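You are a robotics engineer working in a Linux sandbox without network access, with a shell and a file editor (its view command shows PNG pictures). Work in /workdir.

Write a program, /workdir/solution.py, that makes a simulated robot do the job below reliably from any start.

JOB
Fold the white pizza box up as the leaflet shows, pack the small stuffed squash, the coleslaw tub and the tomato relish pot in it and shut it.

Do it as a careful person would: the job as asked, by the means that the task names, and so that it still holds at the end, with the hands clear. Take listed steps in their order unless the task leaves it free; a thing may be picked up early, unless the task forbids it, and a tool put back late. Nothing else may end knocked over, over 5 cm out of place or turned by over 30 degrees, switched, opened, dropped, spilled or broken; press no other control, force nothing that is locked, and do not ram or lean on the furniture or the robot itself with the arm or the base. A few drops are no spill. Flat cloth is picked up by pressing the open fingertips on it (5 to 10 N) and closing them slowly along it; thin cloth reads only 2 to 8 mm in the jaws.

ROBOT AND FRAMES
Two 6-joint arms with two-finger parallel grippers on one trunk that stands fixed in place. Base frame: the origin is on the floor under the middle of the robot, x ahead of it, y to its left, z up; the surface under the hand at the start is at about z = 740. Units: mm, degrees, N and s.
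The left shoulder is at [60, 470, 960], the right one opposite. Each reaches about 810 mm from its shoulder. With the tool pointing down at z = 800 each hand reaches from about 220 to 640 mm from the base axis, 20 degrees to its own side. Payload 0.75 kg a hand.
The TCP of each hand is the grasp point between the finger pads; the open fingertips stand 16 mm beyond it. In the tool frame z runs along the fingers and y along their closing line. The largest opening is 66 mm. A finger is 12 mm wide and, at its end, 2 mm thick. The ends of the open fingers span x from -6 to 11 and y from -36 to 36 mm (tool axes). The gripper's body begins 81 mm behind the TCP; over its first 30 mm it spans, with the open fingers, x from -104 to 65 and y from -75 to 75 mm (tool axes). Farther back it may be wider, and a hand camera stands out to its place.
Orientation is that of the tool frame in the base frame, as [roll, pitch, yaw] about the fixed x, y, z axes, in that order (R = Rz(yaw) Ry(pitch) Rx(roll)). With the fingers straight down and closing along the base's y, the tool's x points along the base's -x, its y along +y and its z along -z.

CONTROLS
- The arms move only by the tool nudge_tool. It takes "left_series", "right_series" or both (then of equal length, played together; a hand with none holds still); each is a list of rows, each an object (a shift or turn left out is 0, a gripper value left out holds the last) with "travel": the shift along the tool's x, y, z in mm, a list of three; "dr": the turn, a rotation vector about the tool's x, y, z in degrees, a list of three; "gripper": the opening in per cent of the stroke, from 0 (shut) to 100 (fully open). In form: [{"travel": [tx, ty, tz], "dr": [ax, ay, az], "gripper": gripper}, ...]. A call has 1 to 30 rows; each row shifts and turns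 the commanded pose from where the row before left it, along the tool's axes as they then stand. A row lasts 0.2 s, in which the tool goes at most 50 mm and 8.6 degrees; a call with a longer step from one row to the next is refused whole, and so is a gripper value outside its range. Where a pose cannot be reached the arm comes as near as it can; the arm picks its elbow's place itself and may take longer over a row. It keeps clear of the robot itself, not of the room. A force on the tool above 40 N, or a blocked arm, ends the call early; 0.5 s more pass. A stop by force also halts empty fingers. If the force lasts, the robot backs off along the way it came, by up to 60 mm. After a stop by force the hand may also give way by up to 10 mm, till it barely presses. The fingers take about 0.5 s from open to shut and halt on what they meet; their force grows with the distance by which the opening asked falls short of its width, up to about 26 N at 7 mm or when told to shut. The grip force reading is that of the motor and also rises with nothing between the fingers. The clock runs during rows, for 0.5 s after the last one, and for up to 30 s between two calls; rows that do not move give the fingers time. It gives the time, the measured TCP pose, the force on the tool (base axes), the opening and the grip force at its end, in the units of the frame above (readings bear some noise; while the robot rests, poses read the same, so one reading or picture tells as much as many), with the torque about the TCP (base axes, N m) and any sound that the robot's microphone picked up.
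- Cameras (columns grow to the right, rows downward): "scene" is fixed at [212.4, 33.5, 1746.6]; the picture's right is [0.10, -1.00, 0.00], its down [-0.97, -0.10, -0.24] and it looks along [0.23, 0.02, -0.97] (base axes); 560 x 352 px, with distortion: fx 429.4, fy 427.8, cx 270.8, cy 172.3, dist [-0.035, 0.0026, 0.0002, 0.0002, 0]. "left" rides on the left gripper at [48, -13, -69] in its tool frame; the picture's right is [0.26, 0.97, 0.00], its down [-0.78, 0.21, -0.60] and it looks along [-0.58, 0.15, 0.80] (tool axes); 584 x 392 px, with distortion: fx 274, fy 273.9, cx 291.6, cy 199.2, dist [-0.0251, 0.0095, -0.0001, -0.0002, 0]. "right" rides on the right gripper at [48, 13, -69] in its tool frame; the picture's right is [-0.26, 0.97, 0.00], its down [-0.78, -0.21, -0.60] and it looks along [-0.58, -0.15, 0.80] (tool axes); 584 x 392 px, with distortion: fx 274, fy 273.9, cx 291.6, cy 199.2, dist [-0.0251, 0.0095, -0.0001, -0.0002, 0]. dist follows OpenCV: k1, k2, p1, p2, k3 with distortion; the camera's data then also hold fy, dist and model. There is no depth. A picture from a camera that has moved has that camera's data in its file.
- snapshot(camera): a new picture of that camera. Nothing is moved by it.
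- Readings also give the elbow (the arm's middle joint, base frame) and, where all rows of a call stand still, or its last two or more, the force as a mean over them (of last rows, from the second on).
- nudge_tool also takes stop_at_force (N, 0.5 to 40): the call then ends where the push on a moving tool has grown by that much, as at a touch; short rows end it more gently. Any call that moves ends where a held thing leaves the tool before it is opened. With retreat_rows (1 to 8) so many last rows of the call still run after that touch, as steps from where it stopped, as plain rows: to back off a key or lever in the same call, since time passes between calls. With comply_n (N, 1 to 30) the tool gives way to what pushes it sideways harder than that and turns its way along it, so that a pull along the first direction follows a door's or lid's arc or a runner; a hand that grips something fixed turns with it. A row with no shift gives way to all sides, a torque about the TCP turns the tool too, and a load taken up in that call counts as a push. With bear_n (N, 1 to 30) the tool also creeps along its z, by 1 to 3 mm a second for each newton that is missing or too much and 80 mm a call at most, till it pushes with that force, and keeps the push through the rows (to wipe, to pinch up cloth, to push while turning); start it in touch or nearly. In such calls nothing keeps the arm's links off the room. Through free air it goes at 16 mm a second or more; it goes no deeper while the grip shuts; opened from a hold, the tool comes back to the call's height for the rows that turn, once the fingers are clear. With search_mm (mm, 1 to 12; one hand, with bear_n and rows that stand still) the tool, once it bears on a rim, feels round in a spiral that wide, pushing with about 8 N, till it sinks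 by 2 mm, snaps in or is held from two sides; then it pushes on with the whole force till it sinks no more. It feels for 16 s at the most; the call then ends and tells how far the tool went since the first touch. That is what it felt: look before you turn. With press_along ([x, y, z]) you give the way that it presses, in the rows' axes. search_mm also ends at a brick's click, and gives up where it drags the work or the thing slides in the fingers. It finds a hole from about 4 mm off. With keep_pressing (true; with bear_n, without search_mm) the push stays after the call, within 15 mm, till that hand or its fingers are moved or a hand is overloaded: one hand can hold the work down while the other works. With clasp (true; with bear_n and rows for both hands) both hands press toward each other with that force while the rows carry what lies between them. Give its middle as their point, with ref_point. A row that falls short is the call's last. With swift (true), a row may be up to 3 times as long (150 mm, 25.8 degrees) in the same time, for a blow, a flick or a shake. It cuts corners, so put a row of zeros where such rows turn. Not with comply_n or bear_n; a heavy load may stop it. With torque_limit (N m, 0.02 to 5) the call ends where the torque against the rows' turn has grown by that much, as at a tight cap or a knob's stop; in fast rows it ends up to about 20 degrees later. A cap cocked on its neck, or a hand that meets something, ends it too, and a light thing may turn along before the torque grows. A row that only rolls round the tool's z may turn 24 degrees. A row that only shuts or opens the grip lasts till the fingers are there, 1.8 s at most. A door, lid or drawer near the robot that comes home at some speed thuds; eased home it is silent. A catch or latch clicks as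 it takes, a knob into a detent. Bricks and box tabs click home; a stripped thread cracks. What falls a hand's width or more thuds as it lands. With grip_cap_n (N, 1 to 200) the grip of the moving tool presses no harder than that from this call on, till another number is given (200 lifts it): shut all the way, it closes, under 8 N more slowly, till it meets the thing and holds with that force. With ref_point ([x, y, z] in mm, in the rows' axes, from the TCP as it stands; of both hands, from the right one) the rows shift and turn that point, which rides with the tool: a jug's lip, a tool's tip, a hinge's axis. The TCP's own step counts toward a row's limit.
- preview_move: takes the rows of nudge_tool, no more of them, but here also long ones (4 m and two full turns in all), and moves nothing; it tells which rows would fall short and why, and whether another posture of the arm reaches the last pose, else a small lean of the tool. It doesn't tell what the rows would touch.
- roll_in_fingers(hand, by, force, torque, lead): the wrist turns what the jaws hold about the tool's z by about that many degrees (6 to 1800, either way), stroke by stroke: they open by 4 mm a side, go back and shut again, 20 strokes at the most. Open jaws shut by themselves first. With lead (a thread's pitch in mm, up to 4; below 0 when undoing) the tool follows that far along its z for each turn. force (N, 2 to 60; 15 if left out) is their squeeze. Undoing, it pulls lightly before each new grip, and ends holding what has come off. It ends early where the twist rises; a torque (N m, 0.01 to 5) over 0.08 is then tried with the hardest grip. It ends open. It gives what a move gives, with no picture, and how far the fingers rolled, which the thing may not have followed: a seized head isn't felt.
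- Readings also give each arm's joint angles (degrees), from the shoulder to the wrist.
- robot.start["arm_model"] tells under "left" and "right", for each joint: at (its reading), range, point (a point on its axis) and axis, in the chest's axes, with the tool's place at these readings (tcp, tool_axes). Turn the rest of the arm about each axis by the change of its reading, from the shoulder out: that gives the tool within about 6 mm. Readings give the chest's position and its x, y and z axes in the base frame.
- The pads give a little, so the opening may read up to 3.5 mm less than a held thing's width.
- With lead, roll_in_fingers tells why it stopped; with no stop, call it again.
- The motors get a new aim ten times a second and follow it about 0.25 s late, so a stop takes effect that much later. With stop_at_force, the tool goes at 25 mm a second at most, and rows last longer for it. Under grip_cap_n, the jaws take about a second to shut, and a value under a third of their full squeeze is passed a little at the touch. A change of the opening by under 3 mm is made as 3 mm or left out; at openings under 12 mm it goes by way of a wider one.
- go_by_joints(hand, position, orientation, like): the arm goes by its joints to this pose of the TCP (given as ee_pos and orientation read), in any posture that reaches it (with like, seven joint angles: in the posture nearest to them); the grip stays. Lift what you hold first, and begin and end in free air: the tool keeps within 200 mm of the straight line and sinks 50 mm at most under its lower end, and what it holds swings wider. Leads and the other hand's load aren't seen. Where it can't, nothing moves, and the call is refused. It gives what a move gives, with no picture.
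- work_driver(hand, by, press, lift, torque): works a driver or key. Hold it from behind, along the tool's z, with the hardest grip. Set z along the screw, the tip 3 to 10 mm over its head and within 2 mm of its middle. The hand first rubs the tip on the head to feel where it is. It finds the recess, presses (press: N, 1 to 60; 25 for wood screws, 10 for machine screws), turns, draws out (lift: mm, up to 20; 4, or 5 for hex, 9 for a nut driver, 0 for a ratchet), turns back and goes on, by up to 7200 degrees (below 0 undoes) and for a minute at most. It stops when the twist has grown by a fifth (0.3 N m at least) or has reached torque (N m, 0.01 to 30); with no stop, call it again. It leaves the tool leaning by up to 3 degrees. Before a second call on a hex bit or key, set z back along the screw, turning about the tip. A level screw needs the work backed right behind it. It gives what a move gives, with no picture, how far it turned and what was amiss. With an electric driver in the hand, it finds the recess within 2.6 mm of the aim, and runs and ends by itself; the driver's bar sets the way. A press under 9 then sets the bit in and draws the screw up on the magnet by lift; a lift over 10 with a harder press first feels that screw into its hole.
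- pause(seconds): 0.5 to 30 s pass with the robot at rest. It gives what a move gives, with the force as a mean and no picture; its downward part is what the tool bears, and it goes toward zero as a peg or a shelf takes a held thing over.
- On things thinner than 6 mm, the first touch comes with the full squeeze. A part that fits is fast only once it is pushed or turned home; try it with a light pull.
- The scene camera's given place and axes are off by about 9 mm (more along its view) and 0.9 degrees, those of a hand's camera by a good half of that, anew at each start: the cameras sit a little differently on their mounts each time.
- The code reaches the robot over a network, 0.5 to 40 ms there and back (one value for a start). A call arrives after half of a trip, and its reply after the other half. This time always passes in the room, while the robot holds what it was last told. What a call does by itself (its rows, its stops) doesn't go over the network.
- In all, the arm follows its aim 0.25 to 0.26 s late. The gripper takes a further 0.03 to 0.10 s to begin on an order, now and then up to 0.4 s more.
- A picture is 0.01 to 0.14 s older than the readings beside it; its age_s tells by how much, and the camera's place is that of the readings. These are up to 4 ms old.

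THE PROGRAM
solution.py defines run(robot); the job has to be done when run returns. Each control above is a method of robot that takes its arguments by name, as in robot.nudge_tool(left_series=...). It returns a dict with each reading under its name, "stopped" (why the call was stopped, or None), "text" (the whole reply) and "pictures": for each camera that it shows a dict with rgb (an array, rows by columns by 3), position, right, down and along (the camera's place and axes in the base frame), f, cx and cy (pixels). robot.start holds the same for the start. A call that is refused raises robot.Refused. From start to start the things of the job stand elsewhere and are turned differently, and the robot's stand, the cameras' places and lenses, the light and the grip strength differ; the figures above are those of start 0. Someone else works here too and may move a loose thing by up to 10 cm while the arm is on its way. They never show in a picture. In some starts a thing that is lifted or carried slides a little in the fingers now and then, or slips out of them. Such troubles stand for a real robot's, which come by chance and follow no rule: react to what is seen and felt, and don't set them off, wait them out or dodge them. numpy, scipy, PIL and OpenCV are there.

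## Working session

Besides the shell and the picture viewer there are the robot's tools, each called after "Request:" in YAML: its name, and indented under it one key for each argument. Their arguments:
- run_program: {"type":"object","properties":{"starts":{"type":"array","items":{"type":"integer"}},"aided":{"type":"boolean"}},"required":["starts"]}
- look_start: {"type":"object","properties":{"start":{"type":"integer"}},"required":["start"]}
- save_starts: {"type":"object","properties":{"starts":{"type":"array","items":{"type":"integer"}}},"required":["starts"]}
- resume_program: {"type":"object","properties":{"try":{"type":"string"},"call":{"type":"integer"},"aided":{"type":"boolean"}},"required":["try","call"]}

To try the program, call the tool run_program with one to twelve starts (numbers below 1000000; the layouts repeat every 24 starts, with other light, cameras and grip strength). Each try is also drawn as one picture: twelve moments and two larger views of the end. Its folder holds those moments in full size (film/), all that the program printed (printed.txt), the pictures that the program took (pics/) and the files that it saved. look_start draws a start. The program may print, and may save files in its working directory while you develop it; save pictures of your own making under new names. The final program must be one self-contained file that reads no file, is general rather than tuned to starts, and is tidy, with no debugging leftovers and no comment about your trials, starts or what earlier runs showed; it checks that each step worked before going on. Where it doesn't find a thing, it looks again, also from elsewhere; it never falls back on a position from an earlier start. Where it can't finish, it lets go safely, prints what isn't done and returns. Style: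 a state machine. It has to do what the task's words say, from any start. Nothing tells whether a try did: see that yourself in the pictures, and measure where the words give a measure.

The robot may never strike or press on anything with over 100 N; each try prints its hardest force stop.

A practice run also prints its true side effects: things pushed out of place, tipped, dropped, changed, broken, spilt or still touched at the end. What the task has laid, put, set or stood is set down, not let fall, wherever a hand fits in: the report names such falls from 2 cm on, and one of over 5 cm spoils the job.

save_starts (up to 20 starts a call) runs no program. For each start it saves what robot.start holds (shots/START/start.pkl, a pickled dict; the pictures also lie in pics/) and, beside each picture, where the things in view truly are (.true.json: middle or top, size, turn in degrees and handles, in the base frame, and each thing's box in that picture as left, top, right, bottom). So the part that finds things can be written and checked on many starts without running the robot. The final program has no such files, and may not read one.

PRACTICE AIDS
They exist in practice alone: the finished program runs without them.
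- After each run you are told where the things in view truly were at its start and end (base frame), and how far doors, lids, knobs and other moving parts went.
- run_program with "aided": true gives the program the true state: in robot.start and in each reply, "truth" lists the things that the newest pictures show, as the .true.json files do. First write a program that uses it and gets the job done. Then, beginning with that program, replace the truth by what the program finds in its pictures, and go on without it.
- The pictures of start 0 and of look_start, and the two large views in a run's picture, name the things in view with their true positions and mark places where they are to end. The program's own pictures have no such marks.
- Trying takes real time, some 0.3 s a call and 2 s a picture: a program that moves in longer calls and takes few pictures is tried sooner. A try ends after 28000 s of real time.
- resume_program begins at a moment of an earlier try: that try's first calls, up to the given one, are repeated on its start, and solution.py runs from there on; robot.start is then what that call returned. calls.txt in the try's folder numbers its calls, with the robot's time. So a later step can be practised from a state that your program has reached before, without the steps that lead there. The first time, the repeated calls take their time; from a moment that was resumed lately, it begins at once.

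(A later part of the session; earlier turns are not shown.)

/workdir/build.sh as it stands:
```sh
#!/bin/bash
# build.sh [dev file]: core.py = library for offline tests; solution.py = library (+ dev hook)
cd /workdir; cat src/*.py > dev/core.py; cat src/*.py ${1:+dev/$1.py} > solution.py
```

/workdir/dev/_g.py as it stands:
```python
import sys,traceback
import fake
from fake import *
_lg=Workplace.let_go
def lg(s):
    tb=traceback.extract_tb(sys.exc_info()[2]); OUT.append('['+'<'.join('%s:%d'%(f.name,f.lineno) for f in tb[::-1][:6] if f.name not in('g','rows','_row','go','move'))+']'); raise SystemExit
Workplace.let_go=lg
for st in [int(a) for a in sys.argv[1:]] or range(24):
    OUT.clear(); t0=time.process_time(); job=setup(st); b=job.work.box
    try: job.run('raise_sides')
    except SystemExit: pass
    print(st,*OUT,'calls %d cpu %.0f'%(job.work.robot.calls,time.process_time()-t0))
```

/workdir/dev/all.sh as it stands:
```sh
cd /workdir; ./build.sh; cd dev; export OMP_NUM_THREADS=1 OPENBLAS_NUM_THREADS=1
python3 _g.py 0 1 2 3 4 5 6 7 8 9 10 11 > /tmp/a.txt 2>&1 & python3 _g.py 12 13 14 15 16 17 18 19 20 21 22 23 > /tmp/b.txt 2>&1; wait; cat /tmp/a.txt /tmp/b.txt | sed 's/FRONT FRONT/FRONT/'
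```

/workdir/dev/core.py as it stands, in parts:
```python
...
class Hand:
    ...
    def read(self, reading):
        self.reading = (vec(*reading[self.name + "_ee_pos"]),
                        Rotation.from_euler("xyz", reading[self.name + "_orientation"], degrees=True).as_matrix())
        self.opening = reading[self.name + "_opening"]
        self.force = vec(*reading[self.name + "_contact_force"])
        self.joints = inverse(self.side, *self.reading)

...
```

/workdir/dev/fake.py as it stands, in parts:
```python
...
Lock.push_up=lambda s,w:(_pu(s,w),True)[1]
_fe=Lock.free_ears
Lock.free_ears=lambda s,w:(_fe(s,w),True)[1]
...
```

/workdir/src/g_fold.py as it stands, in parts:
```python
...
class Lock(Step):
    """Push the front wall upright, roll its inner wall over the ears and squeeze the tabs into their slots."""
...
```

```bash
cd /workdir; cat src/h_lid.py src/j_main.py; cat dev/hook.py
```

```text
# ---------------------------------------------------------------- the lid

def by_lid(x, along, out, back, total):
    """A point along the lid from its crease and out from its inner face, with the back wall and the lid at these angles."""
    return (vec(x, -WALL_Y - WALL * cosd(back), CARD / 2 + WALL * sind(back))
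            + along * vec(0, -cosd(total), sind(total)) + out * vec(0, sind(total), cosd(total)))


class RaiseLid(Step):
    """The left hand holds the floor down. The right one lifts the lid by a wing, then takes it in the fork of its
    fingers and leans it far over the box, so that it stays standing."""
    side = -1
    PRESS, FARTHEST = 19, 152
    ANCHORS = (5, -79, 27), (16, -62, 26), (14, -80, 33)  # place, heading and tilt at which the hand clears the front wall

    def __init__(self, box, y, heading, tilt, wing, finger):
        ahead = vec(cosd(heading), sind(heading), 0)
        self.anchor = Way(vec(-20, y, CARD), frame(ahead * sind(tilt) - Z * cosd(tilt), -ahead), 0)
        self.wing, self.finger, self.flat = wing, finger, lid_angle(box) < 14
        self.keys = {-1: [self.anchor.shifted(Z * 90), self.anchor, self.retreat()],
                     1: [self.fork(22, back=90)] + [self.fork(angle) for angle in (22, 60, 97, 125, self.FARTHEST)]}
        self.more_keys = {1: [self.pinch(0, 50, 95), self.pinch(0, 50), self.pinch(62)]} if self.flat else {}

    @classmethod
    def options(cls, box):
        return [cls(box, *anchor, wing, finger) for anchor in cls.ANCHORS for wing in (1, -1) for finger in (1, -1)]

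    def retreat(self):
        return self.anchor.shifted(vec(-10, 170, 135))

    def pinch(self, angle, width=3, height=9, inset=2):
        return Way(by_lid(self.wing * (LID_X - inset), 75, height, angle, angle), about(0, -.45 * angle) @ frame(-Z, -X),
                   width, self.wing, grip=0 if width <= 3 else None)

    def fork(self, angle, width=OPEN, off=0, down=0, back=0):
        """The lower fingertip lies on the lid's outer face, and the flap between the fingers."""
        axes = about(0, np.clip(160 - angle, 12, 75)) @ frame(-Z, Y * self.finger)
        point = by_lid(0, 113 + np.clip((70 - angle) / 3, 0, 15), -CARD / 2 - off, min(angle, 90), angle)
        return Way(point - back * axes[:, 2], axes, width, -self.finger, down * vec(0, cosd(angle), -sind(angle)))

    def carry_out(self, work):
        left = work.left
        work.approach(left, self.anchor.shifted(Z * 90)._replace(width=OPEN))
        work.glide(left, work.placed([self.anchor.shifted(Z * 60), self.anchor.shifted(Z * 10)]), grip_cap_n=200)
        work.touch(left, self.anchor._replace(push=-Z * self.PRESS))
        if self.flat:
            self.lift(work)
        self.lean_over(work)
        for panel, angle, doubt in ((BACK, 46, 7), (LID, 30, 7), (NEAR_WING, 38, 6), (FAR_WING, 38, 6), (FLAP, 103, 3)):
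            work.box = work.box.bent(panel, angle, doubt)
        work.park([work.right], work.ceiling() + 15)
        work.glide(left, [left.here()._replace(width=OPEN)] * 3)
        if not work.see(left) or work.box.doubts[[BACK, LID]].max() > 4:
            work.find(left, (BACK, LID))

    def lift(self, work):
        hand = work.right
        work.approach(hand, self.pinch(0, OPEN, 95, 6))
        work.home_in(hand, work.placed([self.pinch(0, 52, 50, 6), self.pinch(0, 52, 9, 6)]))
        closing = [self.pinch(0, *way) for way in ((36, 6, 4), (28, 7, 3), (20, 8), (12, 9))]
        work.move(hand, work.placed(closing + [self.pinch(0)] * 4), grip_cap_n=200)
        if not 1 < hand.opening < 7:
            raise Setback("the lid's wing is not between the fingers")
        if not work.move(hand, work.placed([self.pinch(angle) for angle in (10, 20, 30, 40, 50, 62)]), step=12, grip_cap_n=16):
            work.box = work.box.bent(BACK, 10, 8)
            raise Setback("the lid's wing slipped away")
        work.wait(4)
        work.move(hand, work.placed([self.pinch(angle) for angle in (50, 40, 32)]), step=20)
        work.move(hand, work.placed([self.pinch(32, width, inset=5) for width in (15, 30, 45, 50)]))
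        work.box = work.box.bent(BACK, 21, 6).bent(WINGS[self.wing], 50, 4)
        work.withdraw(hand, [self.pinch(32, 50, inset=5).shifted(Z * 50), self.pinch(0, OPEN, 160, 5)])
        if lid_angle(work.box) < 14:
            raise Setback("the lid has not come up")

    def lean_over(self, work):
        hand, left, start = work.right, work.left, lid_angle(work.box)
        work.travel(hand, self.fork(start, off=9, back=90).placed(work.box), work.ceiling() + 30)
        work.home_in(hand, work.placed([self.fork(start, off=9, back=55)]), within=2.5)
        work.glide(hand, work.placed([self.fork(start, off=9)]), step=20)
        work.move(hand, work.placed([self.fork(angle) for angle in np.linspace(start, 97, 9)]), step=15, free=True)
        for more in (0, 3, 6):  # only a firm push toward its crease keeps the lid from shoving the box away
            work.move(hand, work.placed([self.fork(97, 46)] * 2 * (not more) + [self.fork(97, 46, down=8 + more)]), grip_cap_n=200)
            if hand.force[2] > 7:
                break
        work.move(left, work.placed([self.anchor, self.anchor.shifted(-85 * self.anchor.axes[:, 2]), self.retreat()]))
        onward = ((105, 46, 7 + more), (115, 46, 5 + .7 * more), (125, 46, 3 + .3 * more), (135, 50, 0), (145, 50, 0), (self.FARTHEST, 50, 0))
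        if work.move(hand, work.placed([self.fork(angle, width, down=down) for angle, width, down in onward]), step=12):
            work.wait(10)
        work.move(hand, work.placed([self.fork(angle, 52) for angle in (140, 130, 120)]
                                    + [self.fork(angle, off=.9 * (120 - angle)) for angle in (110, 100, 90, 80)]
                                    + [self.fork(80, off=36, back=60)]), step=15)


class Clasp(Step):
    """With shut fingers, each hand lays a wing in by its edge, and both bring the lid down between them.

    Near the end the fingers roll inward from the wings' edges onto the lid's, so that the walls can pass.
    """
    ALONG, LEAD, DRIFT, OUT, ROLLED = 105, 7, 19, 26.5, 147

    def __init__(self, box):
        self.back, self.start = box.angles[BACK], lid_angle(box)
        self.wings = {side: box.angles[wing] for side, wing in WINGS.items()}
        self.keys = {side: [self.lookout(side), self.on_wing(side, self.start, 0, gap=45),
                            self.on_wing(side, self.start, .7), self.on_wing(side, 105, .7), self.on_wing(side, 122, 1),
                            self.on_wing(side, self.ROLLED, 1), self.on_lid(side, 173, 9), self.on_lid(side, 173, 12, gap=25, up=70)]
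                     for side in WINGS}

    def point(self, x, along, out, total):
        share = np.clip((total - self.start) / (135 - self.start), 0, 1)
        return by_lid(x, along, out, self.back + (90 - self.back) * share, total) + Y * self.DRIFT * share

    @staticmethod
    def axes(side, total, out):
        trail = np.interp(total, [77, 110, 150, 175], [36, 28, 8, 0])
        return frame(-vec(side * sind(out), -cosd(out) * sind(trail), cosd(out) * cosd(trail)), -X)

    def lookout(self, side):
        return Way(vec(side * 185, -110, 225), self.axes(side, 175, self.OUT))

    def on_wing(self, side, total, share, press=0, gap=0):
        wing = self.wings[side] + (93 - self.wings[side]) * share
        x = LID_X + 40 * cosd(wing) + CARD / 2 * sind(wing) + 1.1 + gap
        return Way(self.point(side * x, self.ALONG, 40 * sind(wing) + self.LEAD, total), self.axes(side, total, self.OUT),
                   0, push=-X * side * press)

    def on_lid(self, side, total, out, press=0, gap=0, up=0):
        fingers = self.axes(side, self.ROLLED, self.OUT)[:, 2]
        depth = (40 + self.LEAD + CARD / 2) / (fingers @ vec(0, sind(self.ROLLED), cosd(self.ROLLED)))
        along = self.ALONG - depth * (fingers @ vec(0, -cosd(self.ROLLED), sind(self.ROLLED)))
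        axes = self.axes(side, total, out)
        contact = self.point(side * (LID_X + CARD / 2 + gap), along, -CARD / 2, total) + Z * up
        return Way(contact + axes @ vec(0, -side * (2.08 + .434 * depth), depth), axes, 0, push=-X * side * press)

    def both(self, work, way, poses, **options):
        return work.go({hand: work.placed([way(side, *pose) for pose in poses]) for side, hand in work.hands.items()}, **options)

    def carry_out(self, work):
        work.approach(work.right, self.lookout(1))
        work.travel(work.left, self.lookout(-1).placed(work.box), work.ceiling())
        work.align(work.left)
        self.__init__(work.box)
        for side, hand in work.hands.items():
            work.home_in(hand, work.placed([self.on_wing(side, self.start, 0, gap=gap) for gap in (45, 12)]), grip_cap_n=200)
        laying = [(self.start, share, press) for share, press in ((0, 0), (.15, 0), (.3, 1), (.45, 2), (.6, 3), (.7, 4))]
        rising = [(total, .7, 5) for total in np.linspace(self.start, max(self.start, 110), 6)[1:]]
        tucking = [(114, .8, 6), (118, .9, 7)] + [(total, 1, 8) for total in range(122, self.ROLLED + 1, 5)]
        rolling = [(self.ROLLED + k, out, 8) for k, out in enumerate((21, 15, 9))] + [(total, 9, 8) for total in (154, 159, 164, 169, 173)]
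        stages = ([(self.on_wing, laying), (self.on_wing, rising)] + [(self.on_wing, [pose] * 2) for pose in tucking]
                  + [(self.on_lid, [pose] * 2) for pose in rolling])
        if not all(self.both(work, way, poses) for way, poses in stages):
            work.box = work.box.bent(BACK, 60, 14).bent(LID, 45, 14)
            raise Setback("the lid would not come down")
        self.both(work, self.on_lid, [(173, 9, 4), (173, 9), (173, 9, 0, 15), (173, 12, 0, 25, 70)])
        work.park([work.left], 90)
        work.glide(work.right, [work.right.here().shifted(Z * 40)._replace(width=OPEN)])
        shut = work.box.bent(BACK, 87, 3).bent(LID, 77, 6).bent(NEAR_WING, 89, 2).bent(FAR_WING, 89, 2)
        work.decide(work.right, [shut, work.box.bent(BACK, 55, 10).bent(LID, 42, 10)])


class Press(Step):
    """Push the lid down until it is flush with the walls."""
    SPOT = vec(0, 52, WALL + CARD)

    def __init__(self, heading, tilt):
        self.way = Way(self.SPOT, lean(heading, tilt), 0)
        self.keys = {1: [self.way.shifted(Z * 85), self.way]}

    @classmethod
    def options(cls):
        return [cls(heading, tilt) for tilt in (0, 18) for heading in (90, 135, 45, 0, 180)]

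    def carry_out(self, work):
        hand, above = work.right, self.way.shifted(Z * 85)._replace(width=OPEN)
        work.approach(hand, above)
        work.home_in(hand, work.placed([self.way.shifted(Z * 62)]), grip_cap_n=200)
        work.move(hand, work.placed([self.way]), step=8)
        for press in (3, 6, 9, 13, 17):
            if work.box.local(hand.tip())[2] > self.SPOT[2] + 1.5:
                work.move(hand, work.placed([self.way._replace(push=-Z * press)]))
        work.wait(8)
        work.box = work.box.bent(BACK, 89, 2).bent(LID, 88, 5)
        work.withdraw(hand, [self.way, self.way.shifted(Z * 40), above], [LID])


# ---------------------------------------------------------------- the job

class Job:
    """The state machine. A state looks at what is left to do, does one piece of it and names the state that follows."""

    PATIENCE = 22

    def __init__(self, robot):
        self.work = Workplace(robot)

    def run(self, state="survey"):
        visits = collections.Counter()
        while state != "done":
            visits[state] += 1
            if visits[state] > self.PATIENCE:
                print(f"Not done: the job got no further than '{state.replace('_', ' ')}'.")
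                break
            try:
                state = getattr(self, state)()
                self.work.setbacks = 0
            except (Setback, self.work.robot.Refused, ValueError, cv2.error) as trouble:
                print(f"{state.replace('_', ' ')}: {trouble}")
                visits[state] += 1
                self.work.setbacks += 1
                self.work.let_go()

    def step(self, tasks, later=()):
        """Carry out a step for one of the tasks; tells whether there was any."""
        if tasks:
            step = self.work.choose(tasks, later)
            if not step:
                raise Setback("there is no room to work at the box")
            self.work.enlist(step.side)
            step.carry_out(self.work)
        return bool(tasks)

    def strokes(self, creases, kind=Stroke):
        """Tasks for the creases that do not stand yet, the most advanced first."""
        angles = self.work.box.angles
        return [kind.options(crease) for crease in sorted(creases, key=lambda crease: -angles[crease.panel])
                if angles[crease.panel] + angles[INNER] * (crease.panel == TOP) < crease.rest]

    def orbits(self, kind, corners):
        return [kind.options(corner) for corner in corners if self.work.box.angles[EARS[corner]] < kind.REST - 12]

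    def survey(self):
        self.work.survey()
        return "raise_sides"

    def raise_sides(self):
        return "raise_sides" if self.step(self.strokes(SIDE_CREASES), self.orbits(Orbit, EARS)) else "turn_ears"

    def turn_ears(self):
        return "turn_ears" if self.step(self.orbits(Orbit, EARS), [Lock.options()]) else "crease_roll"

    def crease_roll(self):
        return "crease_roll" if self.step(self.strokes([ROLL_CREASE]), [Lock.options()]) else "raise_front"

    def raise_front(self):
        return "raise_front" if self.step(self.strokes([WALL_CREASE], WallStroke), [Lock.options()]) else "set_front"

    def set_front(self):
        self.step([WallStroke.options(UPRIGHT_CREASE)], [Lock.options()])
        return "lock_front" if self.work.box.angles[FRONT] > UPRIGHT_CREASE.rest else "raise_front"

    def lock_front(self):
        if not front_locked(self.work.box):
            self.step([Lock.options()])
        return "square_ears" if front_locked(self.work.box) else "lock_front" if front_stands(self.work.box) else "raise_front"

    def square_ears(self):
        tasks = self.orbits(SecondOrbit, [(-1, -1), (1, -1)])
        return "square_ears" if self.step(tasks, self.strokes(LID_CREASES)) else "bend_flaps"

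    def bend_flaps(self):
        later = [RaiseLid.options(self.work.box)]
        return "bend_flaps" if self.step(self.strokes(LID_CREASES), later) else "raise_lid"

    def raise_lid(self):
        if lid_angle(self.work.box) > 62:
            return "pack"
        self.step([RaiseLid.options(self.work.box)])
        return "raise_lid"

    def pack(self):
        work = self.work
        left = [food for food in FOODS if food not in work.packed]
        if not left:
            work.check_packing()
            return "tuck_lid" if len(work.packed) == len(FOODS) else "pack"
        if any(food not in work.items for food in left):
            work.find_food([food for food in left if food not in work.items])
        tasks = [task for task in (Pack.options(work, work.items[food]) for food in left) if task]
        steps = (work.choose([task], tasks[index + 1:]) for index, task in enumerate(tasks))
        step = next(filter(None, steps), None) or Fetch.option(work, work.items[left[0]])
        if not step:
            work.doubt(work.items[left[0]])
            raise Setback(f"the {left[0].name} is out of reach")
        work.enlist(step.side)
        step.carry_out(work)
        return "pack"

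    def tuck_lid(self):
        if lid_angle(self.work.box) > 145:
            return "press_lid"
        self.step([[Clasp(self.work.box)]])
        return "tuck_lid"

    def press_lid(self):
        angle = lid_angle(self.work.box)
        if angle > 174 or angle <= 145:
            return "clear_hands" if angle > 145 else "tuck_lid"
        self.step([Press.options()])
        return "press_lid"

    def clear_hands(self):
        self.work.park(self.work.hands.values(), self.work.ceiling())
        print("The box is folded, packed and shut.")
        return "done"


def run(robot):
    Job(robot).run()


# ---- dev hook
import pickle, sys, time, zlib, traceback
np.set_printoptions(precision=1,suppress=True,linewidth=250,formatter={'float':lambda v:'%.1f'%v})
_N={'right side':1,'left side':2,'right front ear':3,'left front ear':4,'right back ear':5,'left back ear':6,'front wall':7,'wall top':8,'inner wall':9,'back wall':10,'lid':11,'right lid wing':12,'left lid wing':13,'lid flap':14}
_S='B ns fs nfe ffe nbe fbe fw wt iw bw l nw fwg fl'.split()
class D: at={}; calls=0; truth=None; ang=np.zeros(15); shown=np.zeros(15); t=0; box=None; tilt=0; pics=0; z=0; things={}; states=[]; shots=[]; work=None; stop=None; limit=1150
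def log(*a):
    with open('out.txt','a') as f: f.write(' '.join(str(x) for x in a)+'\n')
_print=print
def print(*a): log('PRINT',*a)
def _truth(r):
    for t in r.get('truth') or []:
        n=t['name']
        if n=='white pizza box': D.box=Box(vec(*t['centre'][:2],740),wrap(t['yaw']-180)); D.tilt=t['tilt']; D.z=t['centre'][2]
        elif n[16:] in _N and n.startswith('white'): D.ang[_N[n[16:]]]=t['now']
        elif 'centre' in t: D.things[n]=t
def _tr():
    o=[]
    for i in range(15):
        if abs(D.ang[i]-D.shown[i])>=1.5: o.append('%s=%.0f'%(_S[i],D.ang[i])); D.shown[i]=D.ang[i]
    for n,t in D.things.items():
        p=vec(*t['centre'],t.get('tilt',0))
        if n in D.at and norm(p-D.at[n])>2: o.append('%s %.0f,%.0f,%.0f t%.0f'%(n.split()[-1],*p)+(' B%s'%D.box.local(p[:3])[:2] if D.box else '')); D.at[n]=p
        D.at.setdefault(n,p)
    if D.box is not None: o.append('box %.0f,%.0f %.0f'%(*D.box.centre[:2],D.box.yaw)+(' z%.0f t%.0f'%(D.z,D.tilt) if D.tilt or D.z>742 else ''))
    return ' '.join(o)
def _who():
    f=sys._getframe(2); o=[]
    while f and len(o)<2:
        if f.f_code.co_name not in('go','move','bear','glide','_go','<genexpr>','<listcomp>','_see'): o.append('%s:%d'%(f.f_code.co_name,f.f_lineno) if not o else f.f_code.co_name)
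        f=f.f_back
    return '<'.join(o)
_take0=Body._take
def _take(s,r):
    D.calls+=1; D.t=r['time_s']; _take0(s,r); _truth(r); D.last=r
    if r['stopped']: log('  STOP',r['stopped'][:110])
    for l in r['text'].splitlines():
        if l.startswith('heard') or 'out of reach' in l: log('  ',l[:160])
Body._take=_take
_go0=Body.go
def _go(s,paths,*a,**k):
    ok=_go0(s,paths,*a,**k); o=[]
    for h,w in paths.items():
        b=s.box; tb=D.box or b
        o+=[h.name[0],'e',(h.pose()[0]-h.pose(h.aim.joints)[0])@b.axes,'tip',tb.local(h.tip(w[-1].finger)),'F',h.force@b.axes,'op %.1f/%.0f'%(h.opening,D.last[h.name+'_gripper_force'])]
    for h in paths: open('joints.txt','a').write(' '.join(['%d %d %d %d'%(D.calls,h.side,ok,bool(k.get('free')))]+['%.3f'%v for v in (*h.aim.joints,*inverse(h.side,*h.aim.sent),*h.joints,*h.aim.play,*h.aim.sag,*h.force)]+[_who()])+'\n')
    log('   %d %s'%(D.calls,_who()),*o,_tr()); return ok
Body.go=_go
def _picture(s,c):
    r=s.robot.snapshot(camera=c); D.calls+=1; D.pics+=1; _truth(r); D.pic=r['pictures'][c]; D.cam=c; return D.pic
Body.picture=_picture
_fit0=Workplace.fit
def _fit(s,view,doubts):
    t0=time.process_time(); f=_fit0(s,view,doubts)
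    D.shots.append(dict(n=D.pics,call=D.calls,cam=D.cam,lens={k:v for k,v in D.pic.items() if k!='rgb'},eye=view.eye,axes=view.axes,pivot=view.pivot,box=tuple(s.box),doubts=doubts,truth=D.box and tuple(D.box._replace(angles=D.ang.copy())))); pickle.dump(D.shots,open('shots.pkl','wb'))
    if not f: log('  LOOK %d %s FAILED'%(D.pics,D.cam),_tr()); return f
    b=f.box; o=[]
    for i in range(1,15):
        if s.box.doubts[i]>3 or abs(b.angles[i]-D.ang[i])>4: o.append('%s %.0f(%.0f)~%.1f'%(_S[i],b.angles[i],D.ang[i],b.doubts[i]))
    log('  LOOK %d %s %.0f %.2f blur %.1f'%(D.pics,D.cam,f.score,f.share,f.blur),'moved',s.box.local(b.centre)[:2],'%.1f'%(b.yaw-s.box.yaw),*(['err',D.box.local(b.centre)[:2],'%.1f'%(b.yaw-D.box.yaw)] if D.box else []),'rise %.1f'%(f.view.pivot-view.pivot)[2],rotvec(f.view.axes@view.axes.T)[:2],*o,'%.1fs'%(time.process_time()-t0))
    return f
Workplace.fit=_fit
_note0=Workplace.note
def _note(s,view,item):
    r=_note0(s,view,item); t=[t for n,t in D.things.items() if item.food.name in n]
    D.spots.append(dict(n=D.pics,cam=D.cam,lens={k:v for k,v in D.pic.items() if k!='rgb'},eye=view.eye,axes=view.axes,pivot=view.pivot,food=item.food.name,foot=item.foot,heading=item.heading,truth=t)); pickle.dump(D.spots,open('spots.pkl','wb'))
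    log('  SPOT %d %s %s %.2f'%(D.pics,D.cam,item.food.name,item.score),item.foot,'%.0f'%item.heading,'level',r and r.foot[2],*(['err',item.foot[:2]-t[0]['centre'][:2],'%.0f'%((item.heading-t[0]['yaw'])%180-90)] if t else [])); return r
Workplace.note=_note; D.spots=[]
_cal0=Hand.calibrate
def _cal(s,si,box,known):
    log('  CAL',s.name,[('%.0f %.2f %.1f'%(f.score,f.share,f.blur)) for _,f in si],s.camera[0]); b=_cal0(s,si,box,known)
    log('  offsets',s.offsets,s.shift,'res',[np.round(b.at(*f.box.local(f.view.pivot))-s.pose(j)[0],1).tolist() for j,f in si],'err',D.box and D.box.local(b.centre),D.box and b.yaw-D.box.yaw); return b
Hand.calibrate=_cal
_choose0=Workplace.choose
def _choose(s,tasks,later=()):
    t0=time.process_time(); st=_choose0(s,tasks,later)
    if not st: log(' NOSTEP',type(tasks[0][0]).__name__); return st
    log(' STEP',type(st).__name__,{k:(_S[v.panel] if k=='crease' else v) for k,v in vars(st).items() if k in('crease','finger','corner','middle','x','pick','place','wing')},'margin %.0f'%st.margin(s,Places.of(s.box))[0],'at',s.box.centre[:2],'%.0f'%s.box.yaw,'cpu %.1f'%(time.process_time()-t0)); return st
Workplace.choose=_choose
for _c in (Drag,Slide):
    def _wrap(f):
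        def g(s,work,path): log(' CARRY',type(s).__name__,s.way.point,work.box.centre[:2],'%.0f'%work.box.yaw,'->',path[-1].centre[:2],'%.0f'%path[-1].yaw); return f(s,work,path)
        return g
    _c.carry=_wrap(_c.carry)
def _state(name,f):
    def g(s):
        log('== %s call %d t %.0f cpu %.0f'%(name,D.calls,D.t,time.process_time()),'angles',' '.join('%s=%.0f'%(_S[i],a) for i,a in enumerate(s.work.box.angles) if a>3))
        w=s.work; r,room=w.robot,w.room; w.robot=w.room=None
        if room is not None and not getattr(D,'room',0): D.room=1; pickle.dump(vars(room),open('room.pkl','wb'))
        D.states.append((D.calls,name,_plain(s),D.ang.copy())); w.robot,w.room=r,room; pickle.dump(D.states,open('states.pkl','wb'))
        if name==D.stop or D.calls>D.limit: return 'done'
        return f(s)
    return g
def _plain(o):
    if isinstance(o,(Job,Workplace,Hand)): return ('obj',type(o).__name__,{k:_plain(v) for k,v in vars(o).items() if k!='hands'})
    if isinstance(o,tuple) and hasattr(o,'_fields'): return ('nt',type(o).__name__,[_plain(v) for v in o])
    if isinstance(o,dict): return ('dict','',[(_plain(k),_plain(v)) for k,v in o.items()])
    return copy.deepcopy(o)
def _unplain(o):
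    if isinstance(o,tuple) and len(o)==3 and isinstance(o[0],str):
        if o[0]=='dict': return {_unplain(k):_unplain(v) for k,v in o[2]}
        c=globals()[o[1]]
        if o[0]=='nt': return c(*map(_unplain,o[2]))
        x=c.__new__(c); vars(x).update({k:_unplain(v) for k,v in o[2].items()}); return x
    if isinstance(o,dict): return {k:_unplain(v) for k,v in o.items()}
    return o
for _n,_f in list(vars(Job).items()):
    if callable(_f) and _f.__code__.co_argcount==1 and not _n.startswith('_') and _n not in ('locked',): setattr(Job,_n,_state(_n,_f))
RESUME=None
def run(robot):
    _truth(robot.start)
    try:
        if RESUME:
            import base64
            (D.calls,name,st,D.ang),room=min(pickle.loads(zlib.decompress(base64.b64decode(RESUME))),key=lambda r:norm(_unplain(r[0][2]).work.right.reading[0]-robot.start['right_ee_pos'])); D.limit=D.calls+D.more; old=_unplain(st); job=Job(robot); w=old.work
            w.robot=robot; w.hands={-1:w.left,1:w.right}; w.room=Room.__new__(Room); vars(w.room).update(room)
            for k,v in vars(job.work).items(): vars(w).setdefault(k,v)
            vars(job).update(vars(old)); job.run(name)
        else: Job(robot).run()
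    except Exception: log(traceback.format_exc())
    log('END call %d t %.0f cpu %.0f'%(D.calls,D.t,time.process_time()),' '.join('%s=%.0f'%(_S[i],a) for i,a in enumerate(D.ang) if a>3))
```

```bash
cd /workdir/dev; python3 - <<'E'
s=open('fake.py').read()
if '_ro=' not in s:
    s=s.replace("_fe=Lock.free_ears","_ro=Lock.roll_over\nLock.roll_over=lambda s,w:(_ro(s,w),True)[1]\n_fe=Lock.free_ears")
    open('fake.py','w').write(s)
E
time bash all.sh 2>&1 | cut -c1-330
```

```text
0 SIDES >389,-216,-5 >433,-214,-25 EARS >364,-200,-5 ROLL FRONT FRONT >350,-195,-5 Lock!20 EARS FLAPS >478,-65,-25 LID >454,-85,5 PACK >370,15,5 reL14/0 coL0/0 sqL0/0 LID >382,-125,-55 LID HANDS calls 402 cpu 11
1 SIDES >407,-233,11 >446,-257,-29 EARS ROLL >430,-281,-9 FRONT FRONT EARS FLAPS >468,-65,-29 >540,-65,-19 LID >456,-85,1 PACK >396,-5,1 reL21/0 coL14/0 sqFL38/-18 sqL21/0 LID >432,-125,-59 LID HANDS calls 409 cpu 12
2 SIDES >428,-305,-24 EARS >395,-112,-14 ROLL >395,-132,26 FRONT FRONT EARS FLAPS >423,-10,-24 LID >387,-70,-4 PACK reL38/0 coL21/0 sqL21/0 LID >411,-130,-64 LID HANDS calls 390 cpu 6
3 SIDES >453,-229,-31 EARS >394,-257,-11 ROLL FRONT FRONT EARS FLAPS >526,-100,-31 LID >418,-100,-11 PACK >370,20,-1 reL14/0 coL0/0 sqL0/0 LID >382,-140,-61 LID HANDS calls 391 cpu 13
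4 SIDES >419,-86,-17 >418,-90,-17 >412,-68,-17 EARS >428,-81,3 >368,-241,33 ROLL FRONT FRONT >364,-134,23 EARS FLAPS >443,-60,-27 >467,0,-7 LID >419,-100,-7 PACK reR38/0 >371,-20,33 coL0/0 sqL21/0 LID >371,-140,-57 LID HANDS calls 423 cpu 9
5 SIDES >492,-429,42 EARS >355,-183,22 >379,-163,12 ROLL FRONT FRONT EARS FLAPS >368,-286,42 LID >356,-126,2 PACK >332,-46,-98 reL14/0 coL21/0 sqL0/0 LID >380,-146,-68 LID HANDS calls 397 cpu 10
6 SIDES EARS >446,-211,-27 ROLL >374,-211,13 FRONT FRONT EARS FLAPS >365,-274,43 LID >341,-134,3 PACK reR14/0 coR27/0 sqL27/0 LID >377,-134,-57 LID HANDS calls 387 cpu 8
7 SIDES >356,-144,-1 >412,-164,-21 EARS >343,-189,-1 ROLL FRONT FRONT >331,-144,19 EARS FLAPS >443,-31,-21 >467,9,-11 LID >407,-71,-11 PACK >359,9,-1 reL14/0 coL0/0 sqL0/0 LID >359,-91,-51 LID HANDS calls 409 cpu 10
8 SIDES >363,-171,30 Stro2!23 Stro2!23 >363,-138,30 Stro1!24 >354,-156,30 >462,-396,30 >353,-230,0 EARS >399,-150,0 >375,-130,-10 ROLL >351,-190,10 FRONT FRONT EARS FLAPS >386,-354,30 LID >338,-134,0 PACK >326,-34,-100 reL0/0 coL14/0 sqL0/0 LID >374,-154,-70 LID HANDS calls 424 cpu 10
9 SIDES >412,-199,-14 >372,-201,-4 EARS >428,-219,-24 ROLL >404,-259,-4 FRONT FRONT EARS FLAPS >327,-423,26 >447,-123,-34 LID >339,-143,-4 PACK reR14/0 coR21/0 sqL27/0 LID >363,-183,-64 LID HANDS calls 403 cpu 6
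10 SIDES >359,-126,-5 >415,-163,-15 EARS >339,-205,5 ROLL FRONT FRONT EARS FLAPS >428,-50,-25 >440,-30,-5 LID >380,-70,-5 PACK reR27/0 coL21/0 sqL21/0 LID >356,-130,-65 LID HANDS calls 397 cpu 6
11 SIDES >431,-195,-24 EARS ROLL >357,-204,6 FRONT FRONT EARS FLAPS >484,-68,-24 LID >424,-88,-14 PACK >376,-28,36 reL21/0 coL14/0 sqFL38/-9 sqL21/0 LID >376,-128,-54 LID HANDS calls 398 cpu 9
12 SIDES >454,-224,-30 EARS >408,-252,0 ROLL FRONT FRONT EARS FLAPS >456,-77,-30 >516,-57,-10 LID >420,-97,-10 PACK reR38/0 >396,-37,0 coL14/0 sqL21/0 LID >432,-137,-60 LID HANDS calls 397 cpu 10
13 SIDES >459,-188,23 Stro1!24 >475,-206,23 Stro1!25 >466,-205,23 >434,-183,13 >426,-202,13 Stro2!16 >419,-184,13 Stro2!23 >412,-166,13 Stro2!20 EARS >447,-69,13 >435,-229,23 Orbi!22 ROLL FRONT >437,-153,33 FRONT EARS FLAPS >445,-63,13 >445,-63,3 LID >433,-83,13 PACK >337,-3,13 reL14/0 coL0/0 sqL0/0 LID >361,-43,-7 >361,-63,-47 
14 SIDES >425,-198,-21 EARS >355,-223,-1 ROLL FRONT FRONT EARS FLAPS >462,-88,-21 >498,-108,-31 LID >390,-108,-11 PACK >318,-68,-91 reL21/0 coL21/0 sqL0/0 LID >378,-148,-61 LID HANDS calls 397 cpu 9
15 SIDES >379,-167,20 >449,-177,-30 EARS >391,-205,40 ROLL FRONT FRONT >436,-156,40 EARS FLAPS >456,-74,-10 LID PACK >384,26,0 reL14/0 coL0/0 sqL0/0 LID >396,-134,-60 LID HANDS calls 397 cpu 11
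16 SIDES >356,-213,7 >426,-114,-23 EARS >321,-161,7 ROLL FRONT FRONT EARS FLAPS >425,-25,-23 >461,-45,-13 LID >389,-45,-13 PACK >353,-45,-33 >341,-25,-103 reL0/0 coL14/0 sqL0/0 LID >353,-65,-43 LID HANDS calls 410 cpu 11
17 SIDES >366,-187,13 >411,-193,-17 EARS >330,-158,3 ROLL FRONT FRONT >331,-113,33 EARS FLAPS >430,-35,-27 LID >394,-75,-7 PACK reL38/0 coL21/0 sqL21/0 LID >382,-155,-67 LID HANDS calls 395 cpu 6
18 SIDES >479,-278,-41 EARS ROLL >410,-300,-1 FRONT FRONT EARS FLAPS >421,-405,19 LID >373,-165,-1 PACK >397,-185,-1 reR14/0 coR27/0 sqFL21/-18 sqR27/0 LID >397,-185,-61 LID HANDS calls 399 cpu 10
19 SIDES >359,-194,-6 EARS >367,-211,4 >427,-211,-26 ROLL >403,-271,-6 FRONT FRONT EARS FLAPS >384,-415,24 LID >360,-135,-6 PACK reR21/0 coR27/0 sqL27/0 LID >372,-175,-66 LID HANDS calls 397 cpu 6
20 SIDES >425,-204,-11 >458,-259,-31 EARS ROLL >471,-187,39 FRONT FRONT EARS FLAPS >464,-77,-1 >524,-57,-11 LID >440,-77,9 PACK >404,3,-1 reL21/0 coL14/0 sqL21/0 LID >428,-117,-61 LID HANDS calls 404 cpu 13
21 SIDES >404,-55,6 Stro1!19 Stro1!13 >400,-54,6 Stro1!22 >428,-214,16 >384,-193,26 Stro2!23 Stro2!23 >395,-199,26 Stro2!19 Stro2!19 EARS >407,-65,16 >395,-205,26 ROLL FRONT FRONT >389,-178,26 EARS FLAPS >423,-23,-24 LID >423,-63,16 PACK >387,-23,26 reL21/0 coL14/0 sqL21/0 LID >375,-123,-54 LID HANDS calls 430 cpu 8
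22 SIDES Stro2!17 >316,-252,-2 Stro2!17 >321,-252,-2 Stro2!17 Stro2!21 >391,-231,-2 Stro1!8 Stro1!12 Stro1!16 Stro1!19 EARS >383,-252,-2 Orbi!24 >359,-272,8 >311,-272,8 Orbi!21 >299,-252,8 Orbi!22 >371,-252,-12 Orbi!17 ROLL FRONT FRONT >356,-226,-2 EARS FLAPS >330,-416,18 LID >330,-156,-2 PACK reR0/0 coR14/0 >342,-136,18 sqL27/0
23 SIDES >420,-187,8 >483,-170,-42 EARS >466,-216,-42 ROLL >430,-176,18 FRONT FRONT >423,-170,18 Lock!17 EARS FLAPS >462,-77,-32 LID >438,-77,8 PACK >414,-17,-2 reL27/0 coL14/0 sqL21/0 LID >438,-117,-62 LID HANDS calls 409 cpu 10
real	1m53.826s
user	3m38.261s
sys	0m3.762s
```

```bash
cd /workdir; ./build.sh hook; python3 -c "import ast;ast.parse(open('solution.py').read())"
```

```text
(no output)
```

Request:
run_program:
  starts: [0,6,16,37,19,20,21,23,27,46,32,33]
  aided: true

```text
start 0: the program ran to its end; ended at 1074 s after 666 calls; force stops 0; side effects: none; picture: runs/099_start0/film.png
truly, at the start (base frame, mm): white pizza box middle [437.0, -16.0, 741.0], turned 175.0 degrees; small stuffed squash middle [590.0, 323.0, 768.0], turned -76.0 degrees; white pizza box inside top [437.0, -17.0, 743.0], turned 175.0 degrees; coleslaw tub middle [473.0, 294.0, 769.0], turned -76.0 degrees; tomato relish pot middle [399.0, 275.0, 765.0], turned -76.0 degrees; white pizza box right side middle [311.0, -5.0, 741.0], turned to 0.0 degrees (shut 90.0, open 0.0); white pizza box right back ear middle [302.0, -116.0, 741.0], turned to 0.0 degrees (shut 90.0, open 0.0); white pizza box back wall middle [428.0, -127.0, 741.0], turned to -0.0 degrees (shut 90.0, open 0.0); white pizza box right front ear middle [321.0, 107.0, 741.0], turned to -0.0 degrees (shut 90.0, open 0.0); white pizza box front wall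 middle [446.0, 95.0, 741.0], turned to -0.0 degrees (shut 90.0, open 0.0); white pizza box wall top middle [449.0, 123.0, 741.0], turned to -0.0 degrees (shut 90.0, open 0.0); white pizza box right lid wing middle [303.0, -226.0, 741.0], turned to 0.0 degrees (shut 90.0, open 0.0); white pizza box lid middle [419.0, -232.0, 741.0], turned to 0.0 degrees (shut 90.0, open 0.0); white pizza box left side middle [563.0, -26.0, 741.0], turned to 0.0 degrees (shut 90.0, open 0.0); white pizza box inner wall middle [451.0, 150.0, 741.0], turned to -0.0 degrees (shut 90.0, open 0.0); white pizza box left back ear middle [553.0, -137.0, 741.0], turned to 0.0 degrees (shut 90.0, open 0.0)
truly, at the end (base frame, mm): white pizza box middle [406.0, -135.0, 741.0], turned 120.0 degrees; small stuffed squash middle [382.0, -98.0, 761.0], turned -59.0 degrees; white pizza box inside top [405.0, -136.0, 743.0], turned 120.0 degrees; coleslaw tub middle [465.0, -154.0, 762.0], turned 88.0 degrees; tomato relish pot middle [391.0, -192.0, 758.0], turned 150.0 degrees; checked napkin middle [603.0, -655.0, 760.0], its own corners [[695.0, -612.0, 741.0], [656.0, -704.0, 741.0], [617.0, -771.0, 756.0], [504.0, -533.0, 741.0]], 30% lying open; white pizza box left back ear middle [376.0, -239.0, 766.0], turned to 100.0 degrees (shut 90.0, open 0.0); cherry cheese board middle [517.0, 305.0, 745.0], turned -76.0 degrees; white pizza box left side middle [457.0, -223.0, 766.0], turned to 89.6 degrees (shut 90.0, open 0.0); white pizza box back wall middle [331.0, -178.0, 766.0], turned to 89.6 degrees (shut 90.0, open 0.0)
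truly, parts that move: white pizza box right side turns from 90 (shut) to 0 (open) degrees: 0 at the start, 0 to 146.7 on the way, 90.4 at the end; white pizza box right back ear turns from 90 (shut) to 0 (open) degrees: 0 at the start, -25 to 172 on the way, 101.1 at the end; white pizza box back wall turns from 90 (shut) to 0 (open) degrees: -0 at the start, -1.5 to 90.9 on the way, 89.6 at the end; white pizza box right front ear turns from 90 (shut) to 0 (open) degrees: -0 at the start, -24.7 to 123.5 on the way, 89.6 at the end; white pizza box front wall turns from 90 (shut) to 0 (open) degrees: -0 at the start, -2.3 to 90.5 on the way, 89.5 at the end; white pizza box wall top turns from 90 (shut) to 0 (open) degrees: -0 at the start, -0 to 145.6 on the way, 82.3 at the end; white pizza box right lid wing turns from 90 (shut) to 0 (open) degrees: 0 at the start, 0 to 93.7 on the way, 87.9 at the end; white pizza box lid turns from 90 (shut) to 0 (open) degrees: 0 at the start, -0.5 to 91 on the way, 91 at the end

start 6: the program ran to its end; ended at 1103 s after 670 calls; force stops 3, the hardest at 40 N; side effects: none; picture: runs/099_start6/film.png
truly, at the start (base frame, mm): white pizza box middle [410.0, -210.0, 741.0], turned -177.0 degrees; small stuffed squash middle [480.0, 126.0, 768.0], turned -86.0 degrees; white pizza box inside top [410.0, -212.0, 743.0], turned -177.0 degrees; coleslaw tub middle [361.0, 117.0, 769.0], turned -86.0 degrees; tomato relish pot middle [284.0, 111.0, 765.0], turned -86.0 degrees; white pizza box right front ear middle [278.0, -105.0, 741.0], turned to -0.0 degrees (shut 90.0, open 0.0); white pizza box front wall middle [404.0, -99.0, 741.0], turned to -0.0 degrees (shut 90.0, open 0.0); white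 pizza box right side middle [284.0, -217.0, 741.0], turned to 0.0 degrees (shut 90.0, open 0.0); white pizza box wall top middle [402.0, -71.0, 741.0], turned to -0.0 degrees (shut 90.0, open 0.0); white pizza box inner wall middle [400.0, -44.0, 741.0], turned to -0.0 degrees (shut 90.0, open 0.0); cherry cheese board middle [406.0, 120.0, 745.0], turned -86.0 degrees; white pizza box right back ear middle [290.0, -327.0, 741.0], turned to 0.0 degrees (shut 90.0, open 0.0); white pizza box back wall middle [416.0, -321.0, 741.0], turned to -0.0 degrees (shut 90.0, open 0.0); white pizza box left front ear middle [529.0, -91.0, 741.0], turned to -0.0 degrees (shut 90.0, open 0.0); white pizza box left side middle [536.0, -203.0, 741.0], turned to 0.0 degrees (shut 90.0, open 0.0); white pizza box left back ear middle [542.0, -313.0, 741.0], turned to 0.0 degrees (shut 90.0, open 0.0)
truly, at the end (base frame, mm): white pizza box middle [417.0, -122.0, 741.0], turned 127.0 degrees; small stuffed squash middle [384.0, -93.0, 761.0], turned 127.0 degrees; white pizza box inside top [416.0, -123.0, 743.0], turned 127.0 degrees; coleslaw tub middle [463.0, -144.0, 762.0], turned -153.0 degrees; tomato relish pot middle [409.0, -180.0, 758.0], turned 122.0 degrees; white pizza box left back ear middle [397.0, -229.0, 765.0], turned to 97.7 degrees (shut 90.0, open 0.0); checked napkin middle [553.0, -805.0, 760.0], its own corners [[645.0, -762.0, 741.0], [606.0, -854.0, 741.0], [567.0, -921.0, 756.0], [454.0, -683.0, 741.0]], 30% lying open; white pizza box back wall middle [348.0, -174.0, 766.0], turned to 90.7 degrees (shut 90.0, open 0.0); white pizza box left side middle [477.0, -203.0, 766.0], turned to 91.1 degrees (shut 90.0, open 0.0)
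truly, parts that move: white pizza box right front ear turns from 90 (shut) to 0 (open) degrees: -0 at the start, -21.5 to 110.7 on the way, 89.6 at the end; white pizza box front wall turns from 90 (shut) to 0 (open) degrees: -0 at the start, -0.2 to 90.4 on the way, 89.4 at the end; white pizza box right side turns from 90 (shut) to 0 (open) degrees: 0 at the start, 0 to 145.6 on the way, 91.1 at the end; white pizza box wall top turns from 90 (shut) to 0 (open) degrees: -0 at the start, -0 to 139.8 on the way, 84.4 at the end; white pizza box inner wall turns from 90 (shut) to 0 (open) degrees: -0 at the start, -2.6 to 107.3 on the way, 94.7 at the end; white pizza box right back ear turns from 90 (shut) to 0 (open) degrees: 0 at the start, -21.9 to 170.5 on the way, 100.1 at the end; white pizza box back wall turns from 90 (shut) to 0 (open) degrees: -0 at the start, -1.5 to 90.8 on the way, 90.7 at the end; white pizza box left front ear turns from 90 (shut) to 0 (open) degrees: -0 at the start, -22.6 to 121.5 on the way, 89.6 at the end

start 16: the program ran to its end; ended at 1059 s after 661 calls; force stops 3, the hardest at 40 N; side effects: none; picture: runs/099_start16/film.png
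truly, at the start (base frame, mm): white pizza box middle [346.0, -91.0, 741.0], turned -173.0 degrees; small stuffed squash middle [453.0, 170.0, 768.0], turned -92.0 degrees; white pizza box inside top [347.0, -93.0, 743.0], turned -173.0 degrees; coleslaw tub middle [333.0, 175.0, 769.0], turned -92.0 degrees; tomato relish pot middle [257.0, 178.0, 765.0], turned -92.0 degrees; cherry cheese board middle [378.0, 173.0, 745.0], turned -92.0 degrees; white pizza box inner wall middle [325.0, 74.0, 741.0], turned to -0.0 degrees (shut 90.0, open 0.0); white pizza box right side middle [221.0, -107.0, 741.0], turned to 0.0 degrees (shut 90.0, open 0.0); white pizza box wall top middle [328.0, 47.0, 741.0], turned to -0.0 degrees (shut 90.0, open 0.0); white pizza box front wall middle [332.0, 19.0, 741.0], turned to -0.0 degrees (shut 90.0, open 0.0); white pizza box right front ear middle [207.0, 4.0, 741.0], turned to -0.0 degrees (shut 90.0, open 0.0); white pizza box back wall middle [361.0, -201.0, 741.0], turned to -0.0 degrees (shut 90.0, open 0.0); white pizza box right back ear middle [236.0, -217.0, 741.0], turned to 0.0 degrees (shut 90.0, open 0.0); white pizza box left front ear middle [457.0, 37.0, 741.0], turned to -0.0 degrees (shut 90.0, open 0.0); white pizza box left side middle [472.0, -75.0, 741.0], turned to 0.0 degrees (shut 90.0, open 0.0); white pizza box left back ear middle [486.0, -185.0, 741.0], turned to 0.0 degrees (shut 90.0, open 0.0)
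truly, at the end (base frame, mm): white pizza box middle [355.0, -65.0, 741.0], turned 136.0 degrees; small stuffed squash middle [300.0, -35.0, 761.0], turned -44.0 degrees; white pizza box inside top [354.0, -66.0, 743.0], turned 136.0 degrees; coleslaw tub middle [384.0, -74.0, 762.0], turned -104.0 degrees; tomato relish pot middle [336.0, -125.0, 758.0], turned 83.0 degrees; checked napkin middle [503.0, -754.0, 760.0], its own corners [[595.0, -712.0, 741.0], [556.0, -804.0, 741.0], [517.0, -871.0, 756.0], [404.0, -633.0, 741.0]], 30% lying open; white pizza box left back ear middle [353.0, -173.0, 766.0], turned to 99.1 degrees (shut 90.0, open 0.0)
truly, parts that move: white pizza box inner wall turns from 90 (shut) to 0 (open) degrees: -0 at the start, -2.2 to 106.9 on the way, 94.4 at the end; white pizza box right side turns from 90 (shut) to 0 (open) degrees: 0 at the start, 0 to 147.5 on the way, 91.1 at the end; white pizza box wall top turns from 90 (shut) to 0 (open) degrees: -0 at the start, -0 to 146.8 on the way, 84.7 at the end; white pizza box front wall turns from 90 (shut) to 0 (open) degrees: -0 at the start, -0.2 to 90.5 on the way, 89.4 at the end; white pizza box right front ear turns from 90 (shut) to 0 (open) degrees: -0 at the start, -26.7 to 105.7 on the way, 89.6 at the end; white pizza box back wall turns from 90 (shut) to 0 (open) degrees: -0 at the start, -1.4 to 90.6 on the way, 90.2 at the end; white pizza box right back ear turns from 90 (shut) to 0 (open) degrees: 0 at the start, -27.1 to 168.9 on the way, 92 at the end; white pizza box left front ear turns from 90 (shut) to 0 (open) degrees: -0 at the start, -27.8 to 123.7 on the way, 89.6 at the end

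start 37: the program ran to its end; ended at 1014 s after 629 calls; force stops 0; side effects: none; picture: runs/099_start37/film.png
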